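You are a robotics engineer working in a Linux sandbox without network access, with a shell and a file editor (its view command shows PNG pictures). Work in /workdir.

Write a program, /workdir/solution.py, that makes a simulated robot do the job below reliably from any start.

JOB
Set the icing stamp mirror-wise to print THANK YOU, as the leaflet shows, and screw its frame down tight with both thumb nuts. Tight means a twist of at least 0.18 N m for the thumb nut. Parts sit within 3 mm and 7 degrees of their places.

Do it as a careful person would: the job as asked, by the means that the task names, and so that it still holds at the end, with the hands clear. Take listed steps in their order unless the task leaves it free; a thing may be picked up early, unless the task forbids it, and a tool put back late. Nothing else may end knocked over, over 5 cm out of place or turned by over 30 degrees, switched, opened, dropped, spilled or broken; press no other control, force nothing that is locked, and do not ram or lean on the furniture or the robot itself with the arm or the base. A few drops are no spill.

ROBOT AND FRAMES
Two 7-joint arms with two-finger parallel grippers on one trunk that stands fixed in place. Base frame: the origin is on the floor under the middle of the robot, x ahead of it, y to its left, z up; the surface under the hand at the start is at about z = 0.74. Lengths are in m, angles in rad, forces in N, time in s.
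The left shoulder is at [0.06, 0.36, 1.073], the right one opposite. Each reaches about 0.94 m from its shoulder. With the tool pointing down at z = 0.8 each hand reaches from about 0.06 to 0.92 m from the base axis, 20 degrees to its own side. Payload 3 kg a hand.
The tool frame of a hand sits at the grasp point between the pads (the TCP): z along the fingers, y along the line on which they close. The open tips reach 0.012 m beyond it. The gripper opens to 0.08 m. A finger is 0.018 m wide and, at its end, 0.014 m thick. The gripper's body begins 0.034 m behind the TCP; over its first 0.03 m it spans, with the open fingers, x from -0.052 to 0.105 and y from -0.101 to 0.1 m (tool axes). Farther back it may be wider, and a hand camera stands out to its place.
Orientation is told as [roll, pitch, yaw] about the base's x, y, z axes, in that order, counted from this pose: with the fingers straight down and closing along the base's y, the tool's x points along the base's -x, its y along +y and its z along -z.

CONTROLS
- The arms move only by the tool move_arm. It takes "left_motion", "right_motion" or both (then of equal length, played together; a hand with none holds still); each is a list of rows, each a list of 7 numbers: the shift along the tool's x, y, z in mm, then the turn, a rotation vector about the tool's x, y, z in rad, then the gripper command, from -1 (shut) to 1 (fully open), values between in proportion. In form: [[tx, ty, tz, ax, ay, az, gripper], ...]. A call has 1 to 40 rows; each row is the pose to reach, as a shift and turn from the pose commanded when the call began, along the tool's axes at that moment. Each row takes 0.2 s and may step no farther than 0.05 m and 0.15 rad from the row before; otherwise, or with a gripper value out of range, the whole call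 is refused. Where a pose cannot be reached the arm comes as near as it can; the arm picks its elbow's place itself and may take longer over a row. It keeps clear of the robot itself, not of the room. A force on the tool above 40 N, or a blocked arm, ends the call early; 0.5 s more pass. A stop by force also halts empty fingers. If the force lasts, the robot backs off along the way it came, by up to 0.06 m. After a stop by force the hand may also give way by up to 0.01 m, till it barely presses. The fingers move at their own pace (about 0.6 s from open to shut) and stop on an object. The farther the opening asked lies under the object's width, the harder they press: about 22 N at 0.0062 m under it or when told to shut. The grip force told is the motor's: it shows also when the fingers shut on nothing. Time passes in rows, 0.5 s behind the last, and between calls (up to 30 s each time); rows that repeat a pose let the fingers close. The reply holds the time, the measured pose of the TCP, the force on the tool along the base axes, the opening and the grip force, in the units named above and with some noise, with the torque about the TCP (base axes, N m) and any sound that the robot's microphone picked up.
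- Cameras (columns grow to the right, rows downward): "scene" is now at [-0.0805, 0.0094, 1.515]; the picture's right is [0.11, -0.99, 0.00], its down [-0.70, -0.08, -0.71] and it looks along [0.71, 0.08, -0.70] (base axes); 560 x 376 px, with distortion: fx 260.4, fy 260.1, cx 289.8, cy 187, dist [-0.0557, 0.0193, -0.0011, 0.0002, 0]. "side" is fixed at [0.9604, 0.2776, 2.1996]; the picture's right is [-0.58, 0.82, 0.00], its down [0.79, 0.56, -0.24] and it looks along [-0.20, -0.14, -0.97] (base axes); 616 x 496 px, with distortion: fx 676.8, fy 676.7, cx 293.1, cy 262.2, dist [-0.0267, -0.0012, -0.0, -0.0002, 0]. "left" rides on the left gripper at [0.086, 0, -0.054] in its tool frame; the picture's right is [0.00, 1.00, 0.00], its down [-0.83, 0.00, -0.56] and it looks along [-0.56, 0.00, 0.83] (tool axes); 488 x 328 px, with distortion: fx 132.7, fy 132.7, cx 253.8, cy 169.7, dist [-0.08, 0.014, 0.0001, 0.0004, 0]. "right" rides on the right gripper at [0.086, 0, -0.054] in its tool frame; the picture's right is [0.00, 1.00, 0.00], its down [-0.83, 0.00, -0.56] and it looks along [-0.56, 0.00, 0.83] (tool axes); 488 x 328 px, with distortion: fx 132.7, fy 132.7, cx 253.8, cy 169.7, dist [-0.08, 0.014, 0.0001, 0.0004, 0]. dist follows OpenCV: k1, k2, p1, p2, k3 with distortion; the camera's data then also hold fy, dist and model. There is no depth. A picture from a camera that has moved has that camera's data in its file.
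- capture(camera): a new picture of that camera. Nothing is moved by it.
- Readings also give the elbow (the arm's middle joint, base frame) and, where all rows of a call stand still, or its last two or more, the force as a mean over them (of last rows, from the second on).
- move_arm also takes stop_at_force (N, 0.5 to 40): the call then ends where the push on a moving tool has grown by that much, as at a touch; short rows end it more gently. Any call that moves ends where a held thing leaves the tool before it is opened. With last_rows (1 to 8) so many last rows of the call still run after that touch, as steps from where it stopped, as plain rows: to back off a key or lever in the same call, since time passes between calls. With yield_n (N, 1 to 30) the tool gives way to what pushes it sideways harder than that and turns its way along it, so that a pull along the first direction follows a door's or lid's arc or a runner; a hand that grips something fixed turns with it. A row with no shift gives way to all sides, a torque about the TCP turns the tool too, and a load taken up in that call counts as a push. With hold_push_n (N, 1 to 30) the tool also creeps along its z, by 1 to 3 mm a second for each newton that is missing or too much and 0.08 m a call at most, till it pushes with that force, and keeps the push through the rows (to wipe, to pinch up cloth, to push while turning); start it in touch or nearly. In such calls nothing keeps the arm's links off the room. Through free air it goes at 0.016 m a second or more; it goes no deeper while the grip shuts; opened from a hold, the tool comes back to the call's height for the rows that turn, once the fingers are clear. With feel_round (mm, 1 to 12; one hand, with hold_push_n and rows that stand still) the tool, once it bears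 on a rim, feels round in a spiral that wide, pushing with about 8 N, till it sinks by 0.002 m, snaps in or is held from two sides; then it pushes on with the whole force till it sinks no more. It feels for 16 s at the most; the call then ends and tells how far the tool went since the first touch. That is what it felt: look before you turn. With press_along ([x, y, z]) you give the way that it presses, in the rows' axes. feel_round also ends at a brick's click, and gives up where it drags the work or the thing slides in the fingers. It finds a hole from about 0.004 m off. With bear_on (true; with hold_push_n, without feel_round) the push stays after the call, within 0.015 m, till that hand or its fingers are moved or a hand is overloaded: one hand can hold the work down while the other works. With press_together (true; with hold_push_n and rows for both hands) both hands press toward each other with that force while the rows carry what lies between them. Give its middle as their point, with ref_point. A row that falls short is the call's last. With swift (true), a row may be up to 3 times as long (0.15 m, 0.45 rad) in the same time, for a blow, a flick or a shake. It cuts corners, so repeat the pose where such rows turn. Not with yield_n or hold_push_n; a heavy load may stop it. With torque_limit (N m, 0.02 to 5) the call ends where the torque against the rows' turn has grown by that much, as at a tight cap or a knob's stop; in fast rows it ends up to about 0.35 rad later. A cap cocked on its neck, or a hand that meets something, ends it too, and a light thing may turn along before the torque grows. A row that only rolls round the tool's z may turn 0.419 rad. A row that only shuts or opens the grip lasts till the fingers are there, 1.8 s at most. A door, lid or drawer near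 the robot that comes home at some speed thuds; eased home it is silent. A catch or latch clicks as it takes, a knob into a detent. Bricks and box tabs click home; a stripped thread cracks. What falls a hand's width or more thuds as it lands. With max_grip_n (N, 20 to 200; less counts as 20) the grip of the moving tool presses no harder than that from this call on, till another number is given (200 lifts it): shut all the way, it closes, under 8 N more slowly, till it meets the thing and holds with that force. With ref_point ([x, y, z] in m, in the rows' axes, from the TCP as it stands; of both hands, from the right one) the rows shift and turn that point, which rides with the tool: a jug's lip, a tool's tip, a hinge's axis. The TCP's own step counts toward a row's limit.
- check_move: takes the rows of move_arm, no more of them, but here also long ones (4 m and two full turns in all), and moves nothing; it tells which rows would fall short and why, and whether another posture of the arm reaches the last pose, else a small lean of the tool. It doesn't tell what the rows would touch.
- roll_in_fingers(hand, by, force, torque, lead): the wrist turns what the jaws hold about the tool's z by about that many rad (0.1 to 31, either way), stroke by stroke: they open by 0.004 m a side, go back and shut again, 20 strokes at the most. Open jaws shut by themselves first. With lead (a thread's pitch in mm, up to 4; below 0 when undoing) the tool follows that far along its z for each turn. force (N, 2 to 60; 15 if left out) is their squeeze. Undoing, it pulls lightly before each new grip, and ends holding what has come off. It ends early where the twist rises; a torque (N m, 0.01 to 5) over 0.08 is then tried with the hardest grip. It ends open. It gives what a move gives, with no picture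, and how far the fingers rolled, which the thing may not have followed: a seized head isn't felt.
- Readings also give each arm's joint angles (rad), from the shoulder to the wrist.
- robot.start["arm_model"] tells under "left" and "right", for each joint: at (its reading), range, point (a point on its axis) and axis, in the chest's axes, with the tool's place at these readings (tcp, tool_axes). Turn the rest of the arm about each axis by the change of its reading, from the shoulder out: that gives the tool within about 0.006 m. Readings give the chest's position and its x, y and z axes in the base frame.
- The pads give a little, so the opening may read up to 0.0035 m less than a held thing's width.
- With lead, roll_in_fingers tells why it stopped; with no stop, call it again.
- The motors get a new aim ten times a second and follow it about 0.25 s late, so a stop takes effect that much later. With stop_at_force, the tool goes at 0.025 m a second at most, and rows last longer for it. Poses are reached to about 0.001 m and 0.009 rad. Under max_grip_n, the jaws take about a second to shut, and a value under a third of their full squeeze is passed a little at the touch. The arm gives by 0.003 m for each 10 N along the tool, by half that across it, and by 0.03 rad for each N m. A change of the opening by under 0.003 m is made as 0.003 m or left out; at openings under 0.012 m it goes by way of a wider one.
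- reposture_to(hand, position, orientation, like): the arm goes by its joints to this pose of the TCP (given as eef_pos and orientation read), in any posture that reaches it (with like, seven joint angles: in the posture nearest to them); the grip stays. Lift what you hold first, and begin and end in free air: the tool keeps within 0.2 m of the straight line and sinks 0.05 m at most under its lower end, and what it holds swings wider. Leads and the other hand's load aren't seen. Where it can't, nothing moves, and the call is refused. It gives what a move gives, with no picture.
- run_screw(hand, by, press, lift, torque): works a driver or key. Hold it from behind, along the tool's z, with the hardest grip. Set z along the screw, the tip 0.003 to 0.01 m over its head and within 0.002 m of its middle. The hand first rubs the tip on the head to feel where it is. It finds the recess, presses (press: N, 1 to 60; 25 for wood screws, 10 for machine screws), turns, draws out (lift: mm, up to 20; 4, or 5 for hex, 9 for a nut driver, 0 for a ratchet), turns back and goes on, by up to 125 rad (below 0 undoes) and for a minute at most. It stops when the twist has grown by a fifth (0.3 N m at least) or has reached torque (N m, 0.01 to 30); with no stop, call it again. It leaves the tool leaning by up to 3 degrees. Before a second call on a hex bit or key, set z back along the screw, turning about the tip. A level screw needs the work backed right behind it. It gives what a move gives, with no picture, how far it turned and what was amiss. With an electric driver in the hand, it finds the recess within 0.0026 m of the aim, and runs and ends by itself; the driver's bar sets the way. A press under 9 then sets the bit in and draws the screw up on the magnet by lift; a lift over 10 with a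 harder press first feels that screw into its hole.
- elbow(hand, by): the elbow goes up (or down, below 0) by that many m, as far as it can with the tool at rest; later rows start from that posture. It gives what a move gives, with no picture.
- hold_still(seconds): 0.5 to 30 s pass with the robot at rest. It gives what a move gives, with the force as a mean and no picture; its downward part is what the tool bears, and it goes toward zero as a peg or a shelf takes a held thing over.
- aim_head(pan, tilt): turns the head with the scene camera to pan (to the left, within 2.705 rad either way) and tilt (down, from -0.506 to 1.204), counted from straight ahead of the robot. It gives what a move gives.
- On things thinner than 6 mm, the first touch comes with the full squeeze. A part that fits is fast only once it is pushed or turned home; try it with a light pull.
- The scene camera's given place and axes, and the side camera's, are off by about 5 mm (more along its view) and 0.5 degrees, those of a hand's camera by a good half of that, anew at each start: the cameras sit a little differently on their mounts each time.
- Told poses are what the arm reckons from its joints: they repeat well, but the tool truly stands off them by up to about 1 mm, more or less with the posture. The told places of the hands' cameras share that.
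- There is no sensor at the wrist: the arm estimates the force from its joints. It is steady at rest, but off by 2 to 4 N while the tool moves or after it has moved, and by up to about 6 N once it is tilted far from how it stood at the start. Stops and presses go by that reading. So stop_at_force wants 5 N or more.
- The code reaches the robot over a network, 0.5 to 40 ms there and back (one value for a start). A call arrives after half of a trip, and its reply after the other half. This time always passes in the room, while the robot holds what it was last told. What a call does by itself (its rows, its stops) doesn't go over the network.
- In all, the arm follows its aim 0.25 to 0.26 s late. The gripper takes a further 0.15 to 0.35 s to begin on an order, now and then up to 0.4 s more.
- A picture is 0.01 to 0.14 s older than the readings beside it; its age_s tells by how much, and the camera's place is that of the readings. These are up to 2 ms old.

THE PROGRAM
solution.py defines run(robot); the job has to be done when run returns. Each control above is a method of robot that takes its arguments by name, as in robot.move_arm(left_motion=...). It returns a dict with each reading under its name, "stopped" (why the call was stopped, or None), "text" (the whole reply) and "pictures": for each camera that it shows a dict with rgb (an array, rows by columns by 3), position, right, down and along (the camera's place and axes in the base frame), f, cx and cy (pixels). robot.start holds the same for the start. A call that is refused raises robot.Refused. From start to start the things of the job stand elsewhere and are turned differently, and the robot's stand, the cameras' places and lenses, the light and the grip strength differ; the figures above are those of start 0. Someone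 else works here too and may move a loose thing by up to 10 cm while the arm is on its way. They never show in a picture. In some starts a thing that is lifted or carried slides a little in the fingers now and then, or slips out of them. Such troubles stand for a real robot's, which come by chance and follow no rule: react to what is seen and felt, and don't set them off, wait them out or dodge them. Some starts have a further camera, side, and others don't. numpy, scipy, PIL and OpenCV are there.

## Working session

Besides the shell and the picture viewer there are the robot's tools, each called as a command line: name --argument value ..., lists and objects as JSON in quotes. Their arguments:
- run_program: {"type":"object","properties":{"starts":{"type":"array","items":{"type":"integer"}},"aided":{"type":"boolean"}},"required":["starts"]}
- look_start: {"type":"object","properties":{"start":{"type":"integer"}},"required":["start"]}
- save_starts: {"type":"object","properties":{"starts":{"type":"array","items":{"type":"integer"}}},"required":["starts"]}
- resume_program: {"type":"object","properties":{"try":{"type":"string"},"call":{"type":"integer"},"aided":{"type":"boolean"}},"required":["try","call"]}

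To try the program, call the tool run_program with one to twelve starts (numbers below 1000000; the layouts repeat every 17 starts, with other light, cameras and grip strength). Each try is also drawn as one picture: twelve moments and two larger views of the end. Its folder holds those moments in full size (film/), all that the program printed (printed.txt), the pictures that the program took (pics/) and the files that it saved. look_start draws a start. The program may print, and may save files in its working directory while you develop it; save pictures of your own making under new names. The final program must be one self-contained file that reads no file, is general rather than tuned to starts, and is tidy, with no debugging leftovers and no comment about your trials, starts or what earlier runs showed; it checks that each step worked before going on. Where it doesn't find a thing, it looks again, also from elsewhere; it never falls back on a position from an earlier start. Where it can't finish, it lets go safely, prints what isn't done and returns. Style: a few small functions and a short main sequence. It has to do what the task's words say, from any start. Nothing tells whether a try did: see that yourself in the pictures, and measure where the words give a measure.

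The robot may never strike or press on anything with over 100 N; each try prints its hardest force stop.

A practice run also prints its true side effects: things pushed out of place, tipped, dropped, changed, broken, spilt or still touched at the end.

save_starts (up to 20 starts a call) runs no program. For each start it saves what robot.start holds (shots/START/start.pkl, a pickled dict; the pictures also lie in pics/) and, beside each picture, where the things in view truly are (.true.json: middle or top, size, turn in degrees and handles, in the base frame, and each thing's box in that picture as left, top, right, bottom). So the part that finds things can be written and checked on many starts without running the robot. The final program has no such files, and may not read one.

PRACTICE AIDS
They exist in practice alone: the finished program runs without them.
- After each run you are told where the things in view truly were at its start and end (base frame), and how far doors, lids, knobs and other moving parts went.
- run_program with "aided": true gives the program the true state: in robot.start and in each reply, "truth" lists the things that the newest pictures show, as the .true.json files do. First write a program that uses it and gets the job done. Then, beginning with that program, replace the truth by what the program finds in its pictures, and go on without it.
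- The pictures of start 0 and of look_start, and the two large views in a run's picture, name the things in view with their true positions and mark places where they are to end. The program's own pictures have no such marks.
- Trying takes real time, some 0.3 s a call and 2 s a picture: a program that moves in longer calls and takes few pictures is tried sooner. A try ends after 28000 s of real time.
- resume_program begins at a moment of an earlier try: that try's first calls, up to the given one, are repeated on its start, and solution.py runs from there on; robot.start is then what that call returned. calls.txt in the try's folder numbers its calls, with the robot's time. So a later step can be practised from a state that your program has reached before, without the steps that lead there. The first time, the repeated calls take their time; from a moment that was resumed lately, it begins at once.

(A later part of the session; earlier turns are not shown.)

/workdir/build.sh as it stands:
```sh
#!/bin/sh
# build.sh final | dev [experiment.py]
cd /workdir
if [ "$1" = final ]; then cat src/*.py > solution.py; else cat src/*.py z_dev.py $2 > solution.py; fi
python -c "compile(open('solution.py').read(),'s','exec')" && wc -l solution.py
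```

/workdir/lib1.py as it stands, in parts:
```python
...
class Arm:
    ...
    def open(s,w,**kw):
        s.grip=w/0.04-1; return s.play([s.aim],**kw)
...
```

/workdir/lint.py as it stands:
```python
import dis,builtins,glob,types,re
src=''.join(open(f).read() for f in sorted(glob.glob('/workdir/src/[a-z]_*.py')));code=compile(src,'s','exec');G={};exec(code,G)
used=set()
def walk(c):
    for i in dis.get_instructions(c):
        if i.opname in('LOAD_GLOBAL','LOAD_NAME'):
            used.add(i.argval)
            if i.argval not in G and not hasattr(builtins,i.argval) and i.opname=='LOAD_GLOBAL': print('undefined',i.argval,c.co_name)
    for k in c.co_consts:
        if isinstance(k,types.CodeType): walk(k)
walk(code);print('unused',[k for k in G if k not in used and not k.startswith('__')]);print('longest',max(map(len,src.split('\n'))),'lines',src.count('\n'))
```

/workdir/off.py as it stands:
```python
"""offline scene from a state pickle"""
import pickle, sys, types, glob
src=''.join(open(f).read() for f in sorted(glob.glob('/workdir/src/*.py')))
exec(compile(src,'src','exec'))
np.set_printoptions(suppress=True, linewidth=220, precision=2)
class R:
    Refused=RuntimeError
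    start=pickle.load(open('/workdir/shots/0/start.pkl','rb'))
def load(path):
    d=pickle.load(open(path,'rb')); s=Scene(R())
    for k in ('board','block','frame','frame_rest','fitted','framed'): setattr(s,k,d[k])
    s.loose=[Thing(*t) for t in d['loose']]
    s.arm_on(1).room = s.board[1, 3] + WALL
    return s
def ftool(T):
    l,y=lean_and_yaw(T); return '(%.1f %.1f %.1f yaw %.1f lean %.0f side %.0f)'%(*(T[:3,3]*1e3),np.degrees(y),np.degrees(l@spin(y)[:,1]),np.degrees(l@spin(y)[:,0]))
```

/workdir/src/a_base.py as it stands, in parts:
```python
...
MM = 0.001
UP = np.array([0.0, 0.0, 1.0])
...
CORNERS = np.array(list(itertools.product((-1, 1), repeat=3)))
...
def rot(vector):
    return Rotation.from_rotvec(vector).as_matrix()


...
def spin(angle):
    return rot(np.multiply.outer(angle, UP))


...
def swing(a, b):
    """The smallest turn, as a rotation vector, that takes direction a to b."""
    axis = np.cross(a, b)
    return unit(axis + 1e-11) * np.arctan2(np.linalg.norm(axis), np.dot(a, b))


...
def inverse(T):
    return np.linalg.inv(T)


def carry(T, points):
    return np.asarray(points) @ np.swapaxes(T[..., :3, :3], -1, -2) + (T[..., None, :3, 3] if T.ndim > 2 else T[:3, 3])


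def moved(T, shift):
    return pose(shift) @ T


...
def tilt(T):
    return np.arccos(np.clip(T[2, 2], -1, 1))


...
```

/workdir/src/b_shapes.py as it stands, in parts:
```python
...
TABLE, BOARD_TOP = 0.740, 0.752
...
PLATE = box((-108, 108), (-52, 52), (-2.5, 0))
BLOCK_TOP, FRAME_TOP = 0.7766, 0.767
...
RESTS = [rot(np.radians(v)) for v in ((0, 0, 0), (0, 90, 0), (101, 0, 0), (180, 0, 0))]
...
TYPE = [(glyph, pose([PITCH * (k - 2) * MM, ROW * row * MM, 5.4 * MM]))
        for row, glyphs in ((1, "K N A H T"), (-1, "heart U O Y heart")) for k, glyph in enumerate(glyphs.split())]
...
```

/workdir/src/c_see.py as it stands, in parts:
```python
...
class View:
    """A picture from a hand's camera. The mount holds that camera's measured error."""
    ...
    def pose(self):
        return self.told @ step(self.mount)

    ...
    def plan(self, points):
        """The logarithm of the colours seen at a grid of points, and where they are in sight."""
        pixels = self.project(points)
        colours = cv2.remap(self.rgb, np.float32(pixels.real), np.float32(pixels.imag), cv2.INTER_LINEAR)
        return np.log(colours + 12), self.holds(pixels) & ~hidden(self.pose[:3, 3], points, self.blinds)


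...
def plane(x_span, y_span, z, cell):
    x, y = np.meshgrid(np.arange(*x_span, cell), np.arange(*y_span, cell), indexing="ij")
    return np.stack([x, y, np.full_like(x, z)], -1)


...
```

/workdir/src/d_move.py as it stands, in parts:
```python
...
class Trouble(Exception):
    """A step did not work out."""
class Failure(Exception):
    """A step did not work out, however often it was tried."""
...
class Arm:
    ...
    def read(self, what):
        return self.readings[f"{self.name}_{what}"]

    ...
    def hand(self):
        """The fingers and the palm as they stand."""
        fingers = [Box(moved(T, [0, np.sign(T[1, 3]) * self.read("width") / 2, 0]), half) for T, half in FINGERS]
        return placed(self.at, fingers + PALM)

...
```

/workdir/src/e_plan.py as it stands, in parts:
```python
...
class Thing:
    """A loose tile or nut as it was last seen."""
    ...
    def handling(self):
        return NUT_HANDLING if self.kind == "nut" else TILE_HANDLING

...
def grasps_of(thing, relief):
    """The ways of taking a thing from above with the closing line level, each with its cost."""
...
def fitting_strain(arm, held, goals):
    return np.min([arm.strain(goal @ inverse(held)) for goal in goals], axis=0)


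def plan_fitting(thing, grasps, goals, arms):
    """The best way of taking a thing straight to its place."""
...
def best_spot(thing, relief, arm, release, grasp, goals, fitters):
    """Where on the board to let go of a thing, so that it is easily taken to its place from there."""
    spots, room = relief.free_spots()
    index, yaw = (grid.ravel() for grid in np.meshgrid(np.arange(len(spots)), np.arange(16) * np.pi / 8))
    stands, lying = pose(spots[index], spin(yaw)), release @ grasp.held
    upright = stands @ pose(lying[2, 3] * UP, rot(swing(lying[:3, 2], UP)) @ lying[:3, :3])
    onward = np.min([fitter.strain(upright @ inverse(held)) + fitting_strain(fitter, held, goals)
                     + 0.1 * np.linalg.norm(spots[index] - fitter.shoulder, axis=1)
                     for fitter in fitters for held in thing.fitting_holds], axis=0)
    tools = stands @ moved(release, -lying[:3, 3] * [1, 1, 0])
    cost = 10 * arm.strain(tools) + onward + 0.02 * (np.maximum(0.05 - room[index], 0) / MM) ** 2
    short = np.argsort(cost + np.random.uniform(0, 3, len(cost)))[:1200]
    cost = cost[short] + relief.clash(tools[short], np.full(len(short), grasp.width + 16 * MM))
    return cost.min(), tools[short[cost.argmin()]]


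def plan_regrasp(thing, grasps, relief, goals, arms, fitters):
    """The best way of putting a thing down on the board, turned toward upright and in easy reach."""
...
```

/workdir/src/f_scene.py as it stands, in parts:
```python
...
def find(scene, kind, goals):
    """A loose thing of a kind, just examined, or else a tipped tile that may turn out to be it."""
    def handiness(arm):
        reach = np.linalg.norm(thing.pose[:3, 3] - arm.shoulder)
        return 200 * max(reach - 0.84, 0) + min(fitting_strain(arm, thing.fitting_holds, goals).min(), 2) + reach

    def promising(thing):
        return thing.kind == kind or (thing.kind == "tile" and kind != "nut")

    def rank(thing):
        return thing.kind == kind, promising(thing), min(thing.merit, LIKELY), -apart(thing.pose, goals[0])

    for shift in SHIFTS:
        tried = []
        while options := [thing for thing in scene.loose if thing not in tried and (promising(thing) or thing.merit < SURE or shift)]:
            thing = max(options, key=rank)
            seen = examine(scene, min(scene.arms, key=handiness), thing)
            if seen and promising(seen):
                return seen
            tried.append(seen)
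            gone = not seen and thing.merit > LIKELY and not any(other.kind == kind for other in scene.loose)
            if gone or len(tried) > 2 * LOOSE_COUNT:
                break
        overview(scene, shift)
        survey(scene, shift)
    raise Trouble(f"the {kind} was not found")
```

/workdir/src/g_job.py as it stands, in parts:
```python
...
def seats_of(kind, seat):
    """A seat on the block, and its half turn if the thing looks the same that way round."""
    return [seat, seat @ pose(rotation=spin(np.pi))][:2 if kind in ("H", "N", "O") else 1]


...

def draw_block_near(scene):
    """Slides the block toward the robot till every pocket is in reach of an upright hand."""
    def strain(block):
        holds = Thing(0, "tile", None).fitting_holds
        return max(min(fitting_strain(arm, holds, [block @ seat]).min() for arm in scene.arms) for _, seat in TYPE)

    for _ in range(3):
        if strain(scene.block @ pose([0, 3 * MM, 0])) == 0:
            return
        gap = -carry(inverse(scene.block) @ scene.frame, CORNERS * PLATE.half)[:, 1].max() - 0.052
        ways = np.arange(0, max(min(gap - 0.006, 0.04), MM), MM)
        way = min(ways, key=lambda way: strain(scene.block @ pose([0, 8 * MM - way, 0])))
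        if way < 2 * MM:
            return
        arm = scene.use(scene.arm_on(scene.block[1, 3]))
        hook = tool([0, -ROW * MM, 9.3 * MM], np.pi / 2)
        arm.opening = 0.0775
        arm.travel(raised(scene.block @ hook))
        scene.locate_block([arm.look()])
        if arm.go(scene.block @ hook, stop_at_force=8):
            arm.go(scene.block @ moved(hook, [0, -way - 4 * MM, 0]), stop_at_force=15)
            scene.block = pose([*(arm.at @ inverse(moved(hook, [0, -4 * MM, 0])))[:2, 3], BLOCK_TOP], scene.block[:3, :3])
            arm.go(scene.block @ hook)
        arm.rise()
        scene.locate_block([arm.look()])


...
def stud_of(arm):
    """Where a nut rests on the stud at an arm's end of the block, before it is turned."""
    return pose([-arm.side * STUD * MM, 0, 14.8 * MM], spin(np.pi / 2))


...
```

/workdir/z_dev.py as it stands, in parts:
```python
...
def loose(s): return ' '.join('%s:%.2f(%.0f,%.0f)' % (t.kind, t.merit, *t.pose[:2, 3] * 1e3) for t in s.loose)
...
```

```bash
cd /workdir && awk '/STATE screw_onright/{f=1} f' runs/040_start65/log.txt | grep -v "  locate\|ELBOW\|   true" | cut -c1-260; grep -n "TROUBLE" runs/040_start6[45]/log.txt | cut -c1-200
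```

```text
[732 1251s] STATE screw_onright
[740 1264s]  gap right inf thumb nut [0.777, 0.197, 0.785] yaw 142.0 tilt 0; thumb nut [0.683, -0.083, 0.757] yaw -71.0 tilt 0;
[740 1264s] STATE bring nut
[753 1284s] examine left nut -> nut 0.91 (683.5 -84.1 757.5 yaw 2.8 tilt 0.0) TRUE thumb nut d=[-0.5  1.1 -0.5] yaw -71.0 tilt 0
[753 1284s]  fitting cost 39.0
[753 1284s]  regrasp cost 19.1 left (600.0 -138.0 766.5 yaw 67.5 lean 0)
[753 1284s]  take left (683.5 -84.1 766.5 yaw 137.8 lean 0) open 46 cost 3.5
[758 1294s]  held [0.17 0.   9.8 ] width 0.026 32.8
[761 1298s]     move_arm ['stopped in row 9 (left hand): the held thing left the tool; the commanded pose is now the measured one']
[761 1298s] TROUBLE in travel the left hand did not get to its place: stopped in row 9 (left hand): the held thing left the tool; the commanded pose is now the measured one
[761 1298s] let_go left False
[761 1298s] let_go right False
[768 1311s] overview (720.7 107.6 752.0 yaw -91.3 tilt 0.0) (776.0 103.9 776.6 yaw -91.8 tilt 0.0) (776.0 103.9 779.5 yaw -91.8 tilt 0.0)
[768 1311s] STATE bring nut
[779 1329s] examine left nut -> nut 0.91 (670.3 -91.6 757.5 yaw 3.2 tilt 0.0) TRUE thumb nut d=[-0.3  0.6 -0.5] yaw -2.0 tilt 0
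[779 1329s]  fitting cost 35.5
[779 1329s]  regrasp cost 18.8 left (600.0 -138.0 766.5 yaw -90.0 lean 0)
[779 1329s]  take left (670.3 -91.6 766.5 yaw 3.2 lean 0) open 46 cost 3.5
[787 1347s]  held [-0.02  0.    9.  ] width 0.026 33.2
[792 1356s]     move_arm ['stopped in row 2 (left hand): the held thing left the tool; the commanded pose is now the measured one']
[792 1356s]   go False (600.0 -138.0 767.0 yaw -90.0 lean 0) err [ 1.1 -0.7  8.2] F [1.4, 0.6, 2.3]
[794 1358s] STATE bring nut
[803 1370s] examine left nut -> nut 0.91 (602.2 -138.9 757.5 yaw 3.3 tilt 0.0) TRUE thumb nut d=[-0.2 -0.1 -0.5] yaw -104.0 tilt 0
[803 1370s]  fitting cost 35.5
[803 1370s]  regrasp cost 18.8 left (600.0 -138.0 766.5 yaw -22.5 lean 0)
[803 1370s]  take left (602.2 -138.9 766.5 yaw 37.1 lean 0) open 46 cost 3.5
[814 1391s]  held [-0.09 -0.    9.1 ] width 0.0257 33.3
[820 1401s] STATE bring nut
[829 1412s] examine left nut -> nut 0.91 (600.2 -138.4 757.5 yaw 3.6 tilt 0.0) TRUE thumb nut d=[-0.2  0.4 -0.5] yaw -161.0 tilt 0
[829 1412s]  fitting cost 35.5
[829 1412s]  regrasp cost 18.8 left (600.0 -138.0 766.5 yaw -45.0 lean 0)
[829 1412s]  take left (600.2 -138.4 766.5 yaw 3.6 lean 0) open 46 cost 3.5
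[837 1429s]  held [-0.11 -0.    8.6 ] width 0.0254 33.2
[843 1439s] STATE bring nut
[851 1448s] examine left nut -> nut 0.91 (600.9 -138.2 757.5 yaw 3.2 tilt 0.0) TRUE thumb nut d=[ 0.1  0.2 -0.5] yaw 151.0 tilt 0
[851 1448s]  fitting cost 35.5
[851 1448s]  regrasp cost 18.8 left (600.0 -138.0 766.5 yaw -157.5 lean 0)
[851 1448s]  take left (600.9 -138.2 766.5 yaw 3.2 lean 0) open 46 cost 3.5
[859 1466s]  held [-0.36  0.    9.3 ] width 0.026 32.5
[866 1478s] STATE bring nut
[875 1491s] examine left nut -> nut 0.91 (599.9 -138.4 757.5 yaw 2.5 tilt 0.0) TRUE thumb nut d=[ 0.1  0.4 -0.5] yaw -10.0 tilt 0
[875 1491s]  fitting cost 35.5
[875 1491s]  regrasp cost 18.8 left (600.0 -138.0 766.5 yaw 157.5 lean 0)
[875 1491s]  take left (599.9 -138.4 766.5 yaw 2.5 lean 0) open 46 cost 3.5
[880 1501s]  held [0.  0.  8.8] width 0.0257 33.0
[889 1517s] STATE bring nut
[898 1528s] examine left nut -> nut 0.91 (599.9 -138.6 757.5 yaw 3.5 tilt 0.0) TRUE thumb nut d=[ 0.1  0.6 -0.5] yaw 145.0 tilt 0
[898 1528s]  fitting cost 35.5
[898 1528s]  regrasp cost 18.8 left (600.0 -138.0 766.5 yaw 22.5 lean 0)
[898 1528s]  take left (599.9 -138.6 766.5 yaw 14.7 lean 0) open 46 cost 3.5
[903 1538s]  held [-0.51  0.    8.7 ] width 0.0257 32.8
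[909 1546s] STATE bring nut
[919 1560s] examine left nut -> nut 0.91 (599.8 -137.9 757.5 yaw 3.0 tilt 0.0) TRUE thumb nut d=[ 0.2  0.9 -0.5] yaw 153.0 tilt 0
[919 1560s]  fitting cost 35.5
[919 1560s]  regrasp cost 18.8 left (600.0 -138.0 766.5 yaw -112.5 lean 0)
[919 1560s]  take left (599.8 -137.9 766.5 yaw 3.0 lean 0) open 46 cost 3.5
[927 1577s]  held [-0.18  0.    8.6 ] width 0.026 32.7
[934 1589s] STATE bring nut
[943 1601s] examine left nut -> nut 0.91 (599.9 -138.2 757.5 yaw 3.1 tilt 0.0) TRUE thumb nut d=[ 0.1  0.2 -0.5] yaw 37.0 tilt 0
[943 1601s]  fitting cost 35.5
[943 1601s]  regrasp cost 18.8 left (600.0 -138.0 766.5 yaw -90.0 lean 0)
[943 1601s]  take left (599.9 -138.2 766.5 yaw 3.1 lean 0) open 46 cost 3.5
[951 1619s]  held [-0.27  0.    9.3 ] width 0.026 33.3
[958 1630s] STATE bring nut
[967 1642s] examine left nut -> nut 0.91 (600.5 -138.4 757.5 yaw 2.9 tilt 0.0) TRUE thumb nut d=[-0.5  0.4 -0.5] yaw -55.0 tilt 0
[967 1642s]  fitting cost 35.5
[967 1642s]  regrasp cost 18.8 left (600.0 -138.0 766.5 yaw -67.5 lean 0)
[967 1642s]  take left (600.5 -138.4 766.5 yaw 2.9 lean 0) open 46 cost 3.5
[975 1659s]  held [0.14 0.   9.1 ] width 0.026 33.0
[981 1669s] STATE bring nut
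[989 1679s] examine left nut -> nut 0.91 (600.4 -137.2 757.5 yaw 3.4 tilt 0.0) TRUE thumb nut d=[-0.4  0.2 -0.5] yaw -125.0 tilt 0
[989 1679s]  fitting cost 35.5
[989 1679s]  regrasp cost 18.8 left (600.0 -138.0 766.5 yaw 45.0 lean 0)
[989 1679s]  take left (600.4 -137.2 766.5 yaw 3.4 lean 0) open 46 cost 3.5
[997 1696s]  held [-0.32  0.    9.1 ] width 0.0257 33.0
[1003 1705s] STATE bring nut
[1014 1720s] examine left nut -> nut 0.90 (600.2 -137.8 757.5 yaw 2.9 tilt 0.0) TRUE thumb nut d=[-0.2 -0.2 -0.5] yaw -84.0 tilt 0
[1014 1720s]  fitting cost 35.5
[1014 1720s]  regrasp cost 18.8 left (600.0 -138.0 766.5 yaw 135.0 lean 0)
[1014 1720s]  take left (600.2 -137.8 766.5 yaw 2.9 lean 0) open 46 cost 3.5
[1022 1737s]  held [-0.01  0.    9.4 ] width 0.026 32.5
[1031 1754s] STATE bring nut
[1040 1765s] examine left nut -> nut 0.91 (600.1 -138.1 757.5 yaw 3.3 tilt 0.0) TRUE thumb nut d=[-0.1  0.1 -0.5] yaw 48.0 tilt 0
[1040 1765s]  fitting cost 35.5
[1040 1765s]  regrasp cost 18.8 left (600.0 -138.0 766.5 yaw 22.5 lean 0)
[1040 1765s]  take left (600.1 -138.1 766.5 yaw 115.8 lean 0) open 46 cost 3.5
[1048 1781s]  held [0.35 0.   8.9 ] width 0.026 33.3
[1052 1787s]     move_arm ['stopped in row 5 (left hand): the held thing left the tool; the commanded pose is now the measured one']
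[1052 1787s] TROUBLE in travel the left hand did not get to its place: stopped in row 5 (left hand): the held thing left the tool; the commanded pose is now the measured one
[1052 1787s] let_go left False
[1052 1787s] let_go right False
[1061 1800s] overview (719.0 105.6 752.0 yaw -91.6 tilt 0.0) (774.6 104.4 776.6 yaw -91.3 tilt 0.0) (774.6 104.4 779.5 yaw -91.3 tilt 0.0)
[1061 1800s] STATE bring nut
[1072 1820s] examine left nut -> nut 0.92 (600.1 -137.1 757.5 yaw 2.4 tilt 0.0) TRUE thumb nut d=[-0.1  0.1 -0.5] yaw 138.0 tilt 0
[1072 1820s]  fitting cost 32.6
[1072 1820s]  regrasp cost 18.5 left (600.0 -138.0 766.5 yaw -67.5 lean 0)
[1072 1820s]  take left (600.1 -137.1 766.5 yaw -177.6 lean 0) open 46 cost 3.5
[1077 1830s]  held [0.19 0.   9.1 ] width 0.0254 33.2
[1083 1841s] STATE bring nut
[1091 1852s] examine left nut -> nut 0.92 (599.8 -137.7 757.5 yaw 3.2 tilt 0.0) TRUE thumb nut d=[ 0.2  0.7 -0.5] yaw -112.0 tilt 0
[1091 1852s]  fitting cost 32.6
[1091 1852s]  regrasp cost 18.5 left (600.0 -138.0 766.5 yaw 157.5 lean 0)
[1091 1852s]  take left (599.8 -137.7 766.5 yaw 3.2 lean 0) open 46 cost 3.5
[1100 1870s]  held [0.12 0.   8.8 ] width 0.026 33.0
[1103 1872s]     move_arm ['stopped in row 1 (left hand): the held thing left the tool; the commanded pose is now the measured one']
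[1103 1872s] TROUBLE in travel the left hand did not get to its place: stopped in row 1 (left hand): the held thing left the tool; the commanded pose is now the measured one
[1103 1872s] let_go left False
[1103 1872s] let_go right False
[1108 1881s] overview (719.2 107.0 752.0 yaw -91.2 tilt 0.0) (774.9 104.6 776.6 yaw -91.3 tilt 0.0) (774.9 104.6 779.5 yaw -91.3 tilt 0.0)
[1108 1881s] survey
[1156 1942s] loose nut:0.80(596,-111)
[1156 1942s] STATE bring nut
[1165 1956s] examine left nut -> nut 0.92 (595.9 -112.3 757.5 yaw 3.7 tilt 0.0) TRUE thumb nut d=[ 0.1  0.3 -0.5] yaw -104.0 tilt 0
[1165 1956s]  fitting cost 36.5
[1165 1956s]  regrasp cost 18.9 left (600.0 -138.0 766.5 yaw -112.5 lean 0)
[1165 1956s]  take left (595.9 -112.3 766.5 yaw 3.7 lean 0) open 46 cost 3.5
[1170 1967s]  held [ 0.23 -0.    9.  ] width 0.0257 32.6
[1177 1979s] STATE bring nut
[1186 1991s] examine left nut -> nut 0.91 (600.5 -137.9 757.5 yaw 3.1 tilt 0.0) TRUE thumb nut d=[-0.5  0.9 -0.5] yaw 141.0 tilt 0
[1186 1991s]  fitting cost 36.5
[1186 1991s]  regrasp cost 18.9 left (600.0 -138.0 766.5 yaw 157.5 lean 0)
[1186 1991s]  take left (600.5 -137.9 766.5 yaw 3.1 lean 0) open 46 cost 3.5
[1194 2008s]  held [0.35 0.   9.1 ] width 0.0257 33.0
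[1197 2012s]     move_arm ['stopped in row 10 (left hand): the held thing left the tool; the commanded pose is now the measured one']
[1197 2012s] TROUBLE in travel the left hand did not get to its place: stopped in row 10 (left hand): the held thing left the tool; the commanded pose is now the measured one
[1197 2012s] let_go left False
[1197 2012s] let_go right False
[1204 2023s] overview (720.4 107.0 752.0 yaw -91.3 tilt 0.0) (775.8 103.7 776.6 yaw -91.5 tilt 0.0) (775.8 103.7 779.5 yaw -91.5 tilt 0.0)
[1204 2023s] STATE bring nut
[1215 2041s] examine left nut -> nut 0.91 (600.1 -137.9 757.5 yaw 3.5 tilt 0.0) TRUE thumb nut d=[-0.1  0.9 -0.5] yaw 80.0 tilt 0
[1215 2041s]  fitting cost 37.7
[1215 2041s]  regrasp cost 19.0 left (600.0 -138.0 766.5 yaw 22.5 lean 0)
[1215 2041s]  take left (600.1 -137.9 766.5 yaw 14.7 lean 0) open 46 cost 3.5
[1223 2060s]  held [0.1 0.  8.9] width 0.026 33.0
[1229 2068s] STATE bring nut
[1239 2081s] examine left nut -> nut 0.92 (600.4 -138.2 757.5 yaw 3.2 tilt 0.0) TRUE thumb nut d=[-0.4  0.2 -0.5] yaw 88.0 tilt 0
[1239 2081s]  fitting cost 37.7
[1239 2081s]  regrasp cost 19.0 left (600.0 -138.0 766.5 yaw -135.0 lean 0)
[1239 2081s]  take left (600.4 -138.2 766.5 yaw 3.2 lean 0) open 46 cost 3.5
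[1247 2099s]  held [ 0.31 -0.    8.7 ] width 0.026 33.0
[1254 2111s] STATE bring nut
[1264 2124s] examine left nut -> nut 0.91 (600.7 -138.2 757.5 yaw 2.8 tilt 0.0) TRUE thumb nut d=[ 0.3  0.2 -0.5] yaw -50.0 tilt 0
[1264 2124s]  fitting cost 37.7
[1264 2124s]  regrasp cost 19.0 left (600.0 -138.0 766.5 yaw -135.0 lean 0)
[1264 2124s]  take left (600.7 -138.2 766.5 yaw 2.8 lean 0) open 46 cost 3.5
[1269 2134s]  held [ 0.21 -0.    8.8 ] width 0.026 32.9
[1273 2141s]     move_arm ['stopped in row 7 (left hand): the held thing left the tool; the commanded pose is now the measured one']
[1273 2141s] TROUBLE in travel the left hand did not get to its place: stopped in row 7 (left hand): the held thing left the tool; the commanded pose is now the measured one
[1273 2141s] let_go left False
[1273 2141s] let_go right False
[1279 2152s] overview (719.0 106.4 752.0 yaw -91.5 tilt 0.0) (774.6 104.1 776.6 yaw -91.4 tilt 0.0) (774.6 104.1 779.5 yaw -91.4 tilt 0.0)
[1279 2152s] let_go right False
[1280 2155s] let_go left False
[1280 2155s] END real 2092 cpu 234 pictures 219 rss 482 elbows 0.4182 -0.3801 223 j5 1.014 j6 0.339
runs/040_start64/log.txt:46:[224 361s] TROUBLE in rise the left hand was stopped as it rose: stopped in row 2 (left hand): the held thing left the tool; the commanded pose is now the measured one
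runs/040_start64/log.txt:165:[596 934s] TROUBLE in travel the left hand did not get to its place: stopped in row 9 (left hand): the held thing left the tool; the commanded pose is now the measured one
runs/040_start65/log.txt:245:[761 1298s] TROUBLE in travel the left hand did not get to its place: stopped in row 9 (left hand): the held thing left the tool; the commanded pose is now the measured on
runs/040_start65/log.txt:327:[1052 1787s] TROUBLE in travel the left hand did not get to its place: stopped in row 5 (left hand): the held thing left the tool; the commanded pose is now the measured o
runs/040_start65/log.txt:347:[1103 1872s] TROUBLE in travel the left hand did not get to its place: stopped in row 1 (left hand): the held thing left the tool; the commanded pose is now the measured o
runs/040_start65/log.txt:370:[1197 2012s] TROUBLE in travel the left hand did not get to its place: stopped in row 10 (left hand): the held thing left the tool; the commanded pose is now the measured 
runs/040_start65/log.txt:396:[1273 2141s] TROUBLE in travel the left hand did not get to its place: stopped in row 7 (left hand): the held thing left the tool; the commanded pose is now the measured o
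```

```bash
cd /workdir && grep -l "was not found" runs/*/log.txt; cat rv.py | head -30; cat > t22.py <<'E'
exec(open('off.py').read())
out=[]
for d in ('040_start60','040_start55','038_start52','040_start62'):
    V=pickle.load(open(f'runs/{d}/views.pkl','rb'))[:2]
    g=plane((0.3,1.1),(-0.8,0.8),TABLE,0.0025); acc=0; w=1e-9
    for v in V:
        view=View.__new__(View); view.rgb=np.float32(cv2.imdecode(v['rgb'],1)); view.told=v['told']; view.focus=v['focus']; view.centre=v['centre']; view.lens=v['lens']; view.mount=v['mount']; view.blinds=[]
        c,s=view.plan(g); acc=acc+(np.exp(c)-12)*s[...,None]; w=w+s
    im=np.uint8(np.clip(acc/w[...,None],0,255))[::-1,::-1,::-1].copy()
    for x in np.arange(0.4,1.05,0.1):
        r=int((1.1-x)/0.0025); cv2.line(im,(0,r),(15,r),(0,0,255)); cv2.putText(im,'%.1f'%x,(16,r+4),0,0.35,(0,0,255))
    for y in np.arange(-0.6,0.7,0.2):
        c=int((0.8-y)/0.0025); cv2.line(im,(c,305),(c,320),(0,0,255)); cv2.putText(im,'%.1f'%y,(c-10,302),0,0.35,(0,0,255))
    out.append(im)
cv2.imwrite('v/table.png',np.vstack([np.hstack(out[:2]),np.hstack(out[2:])]))
E
OMP_NUM_THREADS=1 python t22.py
```

```text
runs/040_start60/log.txt
import glob,pickle,time,sys
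for f in sorted(glob.glob('/workdir/src/[a-z]_*.py')): exec(compile(open(f).read(),f,'exec'))
from tools import save,grid,up
np.set_printoptions(suppress=True,linewidth=200,precision=2)
def load_views(run):
    out=[]
    for d in pickle.load(open(sorted(glob.glob(f'/workdir/runs/{run}*/views.pkl'))[0],'rb')):
        v=View.__new__(View);v.__dict__.update(d);v.rgb=np.float32(cv2.imdecode(d['rgb'],1));v.blinds=[Box(*b) for b in d['blinds']];out.append(v)
    return out
def draw(v,shape,T,p=None,r=36,k=4):
    im=up(v.rgb,k).clip(0,255).astype(np.uint8).copy()
    for e in shape.parts if shape else ():
        px,n,l,s=outline(v,e,T);l=l*~hidden(v.pose[:3,3],carry(T,e.points),v.blinds)
        for q,nn,ss in zip(px[l>0],n[l>0],s[l>0]):
            a=(q+0.5+0.5j)*k-0.5-0.5j;b=a+nn*k*ss
            cv2.line(im,(int(a.real*16),int(a.imag*16)),(int(b.real*16),int(b.imag*16)),(0,255,0),1,cv2.LINE_AA,4)
            cv2.circle(im,(int(a.real*16),int(a.imag*16)),16,(255,0,0),-1,cv2.LINE_AA,4)
    if r is None: return im
    u=v.project(np.array(T[:3,3] if p is None else p));x,y=int(np.clip(u.real,0,488)),int(np.clip(u.imag,0,328))
    return np.pad(im,((r*k,r*k),(r*k,r*k),(0,0)))[y*k:(y+2*r)*k,x*k:(x+2*r)*k].copy()
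```

View /workdir/v/table.png

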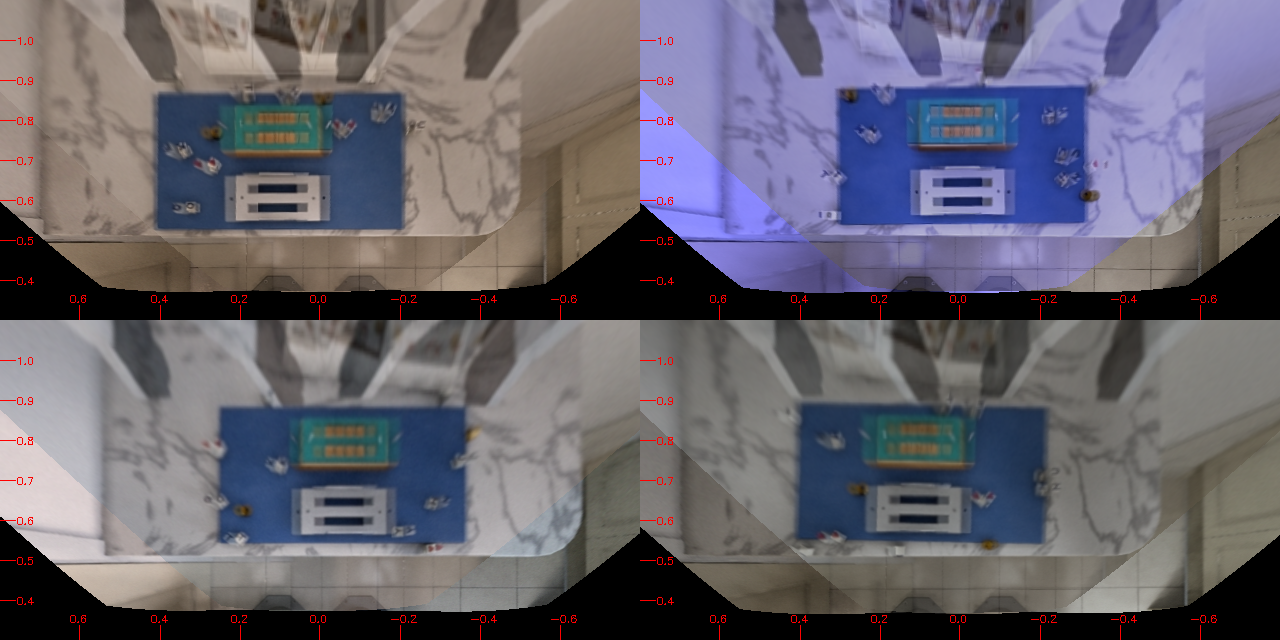

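```bash
cd /workdir && cp -r src src_bak6 && python - <<'E'
def rep(old,new):
    global s
    assert s.count(old)==1, old
    s=s.replace(old,new)
p='src/e_plan.py'; s=open(p).read()
rep('''    """Where on the board to let go of a thing, so that it is easily taken to its place from there."""''',
    '''    """Where on the board to let go of a thing: well back from the table's edge, and handy for its place."""''')
rep('''    onward = np.min([fitter.strain(upright @ inverse(held)) + fitting_strain(fitter, held, goals)
                     + 0.1 * np.linalg.norm(spots[index] - fitter.shoulder, axis=1)
                     for fitter in fitters for held in thing.fitting_holds], axis=0)
''','''    onward = np.min([fitter.strain(upright @ inverse(held)) + fitting_strain(fitter, held, goals)
                     for fitter in fitters for held in thing.fitting_holds], axis=0)
''')
rep('''    cost = 10 * arm.strain(tools) + onward + 0.02 * (np.maximum(0.05 - room[index], 0) / MM) ** 2
''','''    off_middle = abs(spots[index, 0] - (spots[:, 0].min() + spots[:, 0].max()) / 2)
    cost = 10 * (arm.strain(tools) + onward) + 0.02 * (np.maximum(0.05 - room[index], 0) / MM) ** 2 + 600 * off_middle ** 2
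''')
open(p,'w').write(s)
p='src/f_scene.py'; s=open(p).read()
rep('raise Trouble(f"the {kind} was not found")','raise Failure(f"the {kind} was not found")')
open(p,'w').write(s)
p='src/g_job.py'; s=open(p).read()
rep('''def draw_block_near(scene):
    """Slides the block toward the robot till every pocket is in reach of an upright hand."""
    def strain(block):
        holds = Thing(0, "tile", None).fitting_holds
        return max(min(fitting_strain(arm, holds, [block @ seat]).min() for arm in scene.arms) for _, seat in TYPE)

''','''def draw_block_near(scene):
    """Slides the block toward the robot till every pocket and stud is in reach of an upright hand."""
    def strain(block):
        tile, nut = (Thing(0, kind, None).fitting_holds for kind in ("tile", "nut"))
        pockets = [min(fitting_strain(arm, tile, [block @ seat]).min() for arm in scene.arms) for _, seat in TYPE]
        studs = [fitting_strain(arm, nut, [block @ moved(stud_of(arm), [0, 6 * MM, 0])]).min() for arm in scene.arms]
        return max(pockets + studs)

''')
open(p,'w').write(s)
E
cat > t23.py <<'E'
exec(open('off.py').read())
import json,re
s=load('runs/040_start65/state_732.pkl')
for k in range(17):
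    T=json.load(open(glob.glob(f'shots/{k}/pics/*scene.true.json')[0])); T=T if isinstance(T,list) else T.get('things',T)
    g=lambda w:[t for t in T if t['name']==w][0]
    try: b,f=g('stamp block'),g('stamp frame')
    except IndexError: print(k,'?'); continue
    y=np.radians(b['yaw']); y=y-np.pi if y>0 else y
    block=pose([*b['centre'][:2],BLOCK_TOP],spin(y)); frame=pose([*f['centre'][:2],FRAME_TOP],spin(np.radians(f['yaw'])))
    def strain(block,w):
        tile, nut = (Thing(0, kind, None).fitting_holds for kind in ("tile", "nut"))
        pockets = [min(fitting_strain(arm, tile, [block @ seat]).min() for arm in s.arms) for _, seat in TYPE]
        studs = [fitting_strain(arm, nut, [block @ moved(stud_of(arm), [0, 6 * MM, 0])]).min() for arm in s.arms]
        return max(pockets + studs*w)
    gap = -carry(inverse(block) @ frame, CORNERS * PLATE.half)[:, 1].max() - 0.052
    ways = np.arange(0, max(min(gap - 0.006, 0.04), MM), MM)
    print(k,b['centre'][:2],'gap %.0f'%(gap*1e3),[(round(strain(block@pose([0,.003,0]),w),1),round(1e3*min(ways, key=lambda way: strain(block @ pose([0, 8 * MM - way, 0]),w)))) for w in (0,1)])
E
OMP_NUM_THREADS=1 python t23.py
```

```text
0 [0.751, 0.077] gap 27 [(np.float64(0.0), 0), (np.float64(0.0), 0)]
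1 [0.765, -0.055] gap 51 [(np.float64(10.7), 17), (np.float64(10.7), 17)]
2 [0.76, 0.111] gap 51 [(np.float64(0.0), 0), (np.float64(6.0), 12)]
3 [0.765, 0.045] gap 51 [(np.float64(14.2), 21), (np.float64(14.2), 21)]
4 [0.763, -0.003] gap 51 [(np.float64(11.7), 19), (np.float64(11.7), 19)]
5 [0.763, 0.015] gap 51 [(np.float64(10.4), 17), (np.float64(10.4), 17)]
6 [0.762, -0.018] gap 51 [(np.float64(8.6), 15), (np.float64(8.6), 15)]
7 [0.758, 0.103] gap 51 [(np.float64(0.0), 0), (np.float64(0.0), 3)]
8 [0.763, 0.055] gap 51 [(np.float64(8.4), 15), (np.float64(8.4), 15)]
9 [0.75, 0.095] gap 51 [(np.float64(0.0), 0), (np.float64(0.0), 0)]
10 [0.741, 0.042] gap 13 [(np.float64(0.0), 0), (np.float64(0.0), 0)]
11 [0.77, 0.09] gap 51 [(np.float64(0.2), 6), (np.float64(0.7), 6)]
12 [0.774, 0.044] gap 25 [(np.float64(11.8), 19), (np.float64(11.8), 19)]
13 [0.758, 0.1] gap 51 [(np.float64(0.0), 0), (np.float64(0.0), 1)]
14 [0.779, 0.104] gap 51 [(np.float64(3.1), 9), (np.float64(15.0), 23)]
15 [0.757, 0.009] gap 51 [(np.float64(3.3), 9), (np.float64(3.3), 9)]
16 [0.767, -0.052] gap 51 [(np.float64(14.8), 22), (np.float64(14.8), 22)]
```

```bash
cd /workdir && cat > t24.py <<'E'
exec(open('off.py').read())
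import time, traceback
rng=np.random.default_rng(int(sys.argv[1]))
firsts=[]
for d in sorted(glob.glob('runs/03[68]_start*')+glob.glob('runs/040_start*')):
    st=sorted(glob.glob(d+'/state_*.pkl'),key=lambda p:int(p.split('_')[-1][:-4]))
    firsts+=st[:1]+st[4:5]
t0=time.time(); X=[]; C=[]; steps=[]
while time.time()-t0<200:
    p=firsts[rng.integers(len(firsts))]; s=load(p)
    th=s.loose[rng.integers(len(s.loose))]
    if th.merit<0.5: continue
    mode=rng.integers(4); xy=th.pose[:2,3]; z=th.pose[2,3]
    z=BOARD_TOP if z>0.7555 else TABLE
    if th.kind!='nut':
        th.pose=pose([*xy,z+[10,10,11.5,13.5][mode]*MM],spin(rng.uniform(0,6.28))@RESTS[mode]); th.kind='tile' if mode else 'T'
    kind=th.kind if th.kind=='nut' else 'T'
    arms=list(s.arms)
    if kind=='nut': fit_=[arms[rng.integers(2)]]; seat=stud_of(fit_[0])
    else: fit_=arms; seat=TYPE[rng.integers(10)][1]
    goals=[s.block@x for x in seats_of(kind,seat)]; hist=[]
    for n in range(6):
        grasps,relief=grasps_of(th,s.relief(th)),s.relief(th,without=th)
        plan=plan_fitting(th,grasps,goals,fit_)
        if th.kind!=kind or plan.cost>15:
            rg=plan_regrasp(th,grasps,relief,goals,s.arms,fit_); plan=rg if th.kind!=kind or rg.cost<plan.cost else plan
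        hist.append(round(plan.cost))
        if plan.release is None: break
        T,faces=plan.release@plan.grasp.held,th.handling.faces
        face=T[:3,:3]@faces[np.argmax(faces@T[2,:3])]
        th.pose=pose([*T[:2,3],BOARD_TOP+(0.0055 if kind=='nut' else 0.0105)],rot(swing(face,UP))@T[:3,:3])
        if kind!='nut' and tilt(th.pose)<0.1: th.kind='T'
        X.append(T[0,3]); C.append(plan.cost)
    steps.append((mode if kind!='nut' else 9,n))
    if n>3 or max(hist)>100: print(p[5:16],kind,mode,xy,hist,flush=True)
print('x',np.percentile(X,[0,5,25,50,75,95,100]),'cost',np.percentile(C,[5,50,90,99]))
import collections; print(sorted(collections.Counter(steps).items()))
E
(OMP_NUM_THREADS=1 python t24.py 1 > o1.txt 2>&1 &) ; OMP_NUM_THREADS=1 python t24.py 2 > o2.txt 2>&1; sleep 5; tail -40 o1.txt; tail -40 o2.txt
```

```text
x [0.65 0.67 0.7  0.7  0.71 0.72 0.76] cost [15.55 20.68 32.79 45.67]
[((np.int64(0), 0), 26), ((np.int64(0), 1), 18), ((np.int64(1), 1), 36), ((np.int64(1), 2), 4), ((np.int64(2), 1), 38), ((np.int64(2), 2), 8), ((np.int64(3), 2), 50), ((np.int64(3), 3), 4), ((9, 0), 30), ((9, 1), 29)]
036_start27 T 3 [0.62 0.27] [32, 29, 29, 21, 3]
x [0.65 0.67 0.7  0.7  0.71 0.72 0.76] cost [16.26 20.61 32.37 36.41]
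[((np.int64(0), 0), 32), ((np.int64(0), 1), 12), ((np.int64(1), 1), 50), ((np.int64(1), 2), 8), ((np.int64(2), 1), 32), ((np.int64(2), 2), 5), ((np.int64(2), 3), 2), ((np.int64(3), 2), 47), ((np.int64(3), 3), 3), ((np.int64(3), 4), 1), ((9, 0), 22), ((9, 1), 24)]
```

```bash
cd /workdir && ./build.sh dev && python lint.py
```

```text
1627 solution.py
unused ['run']
longest 138 lines 1509
```

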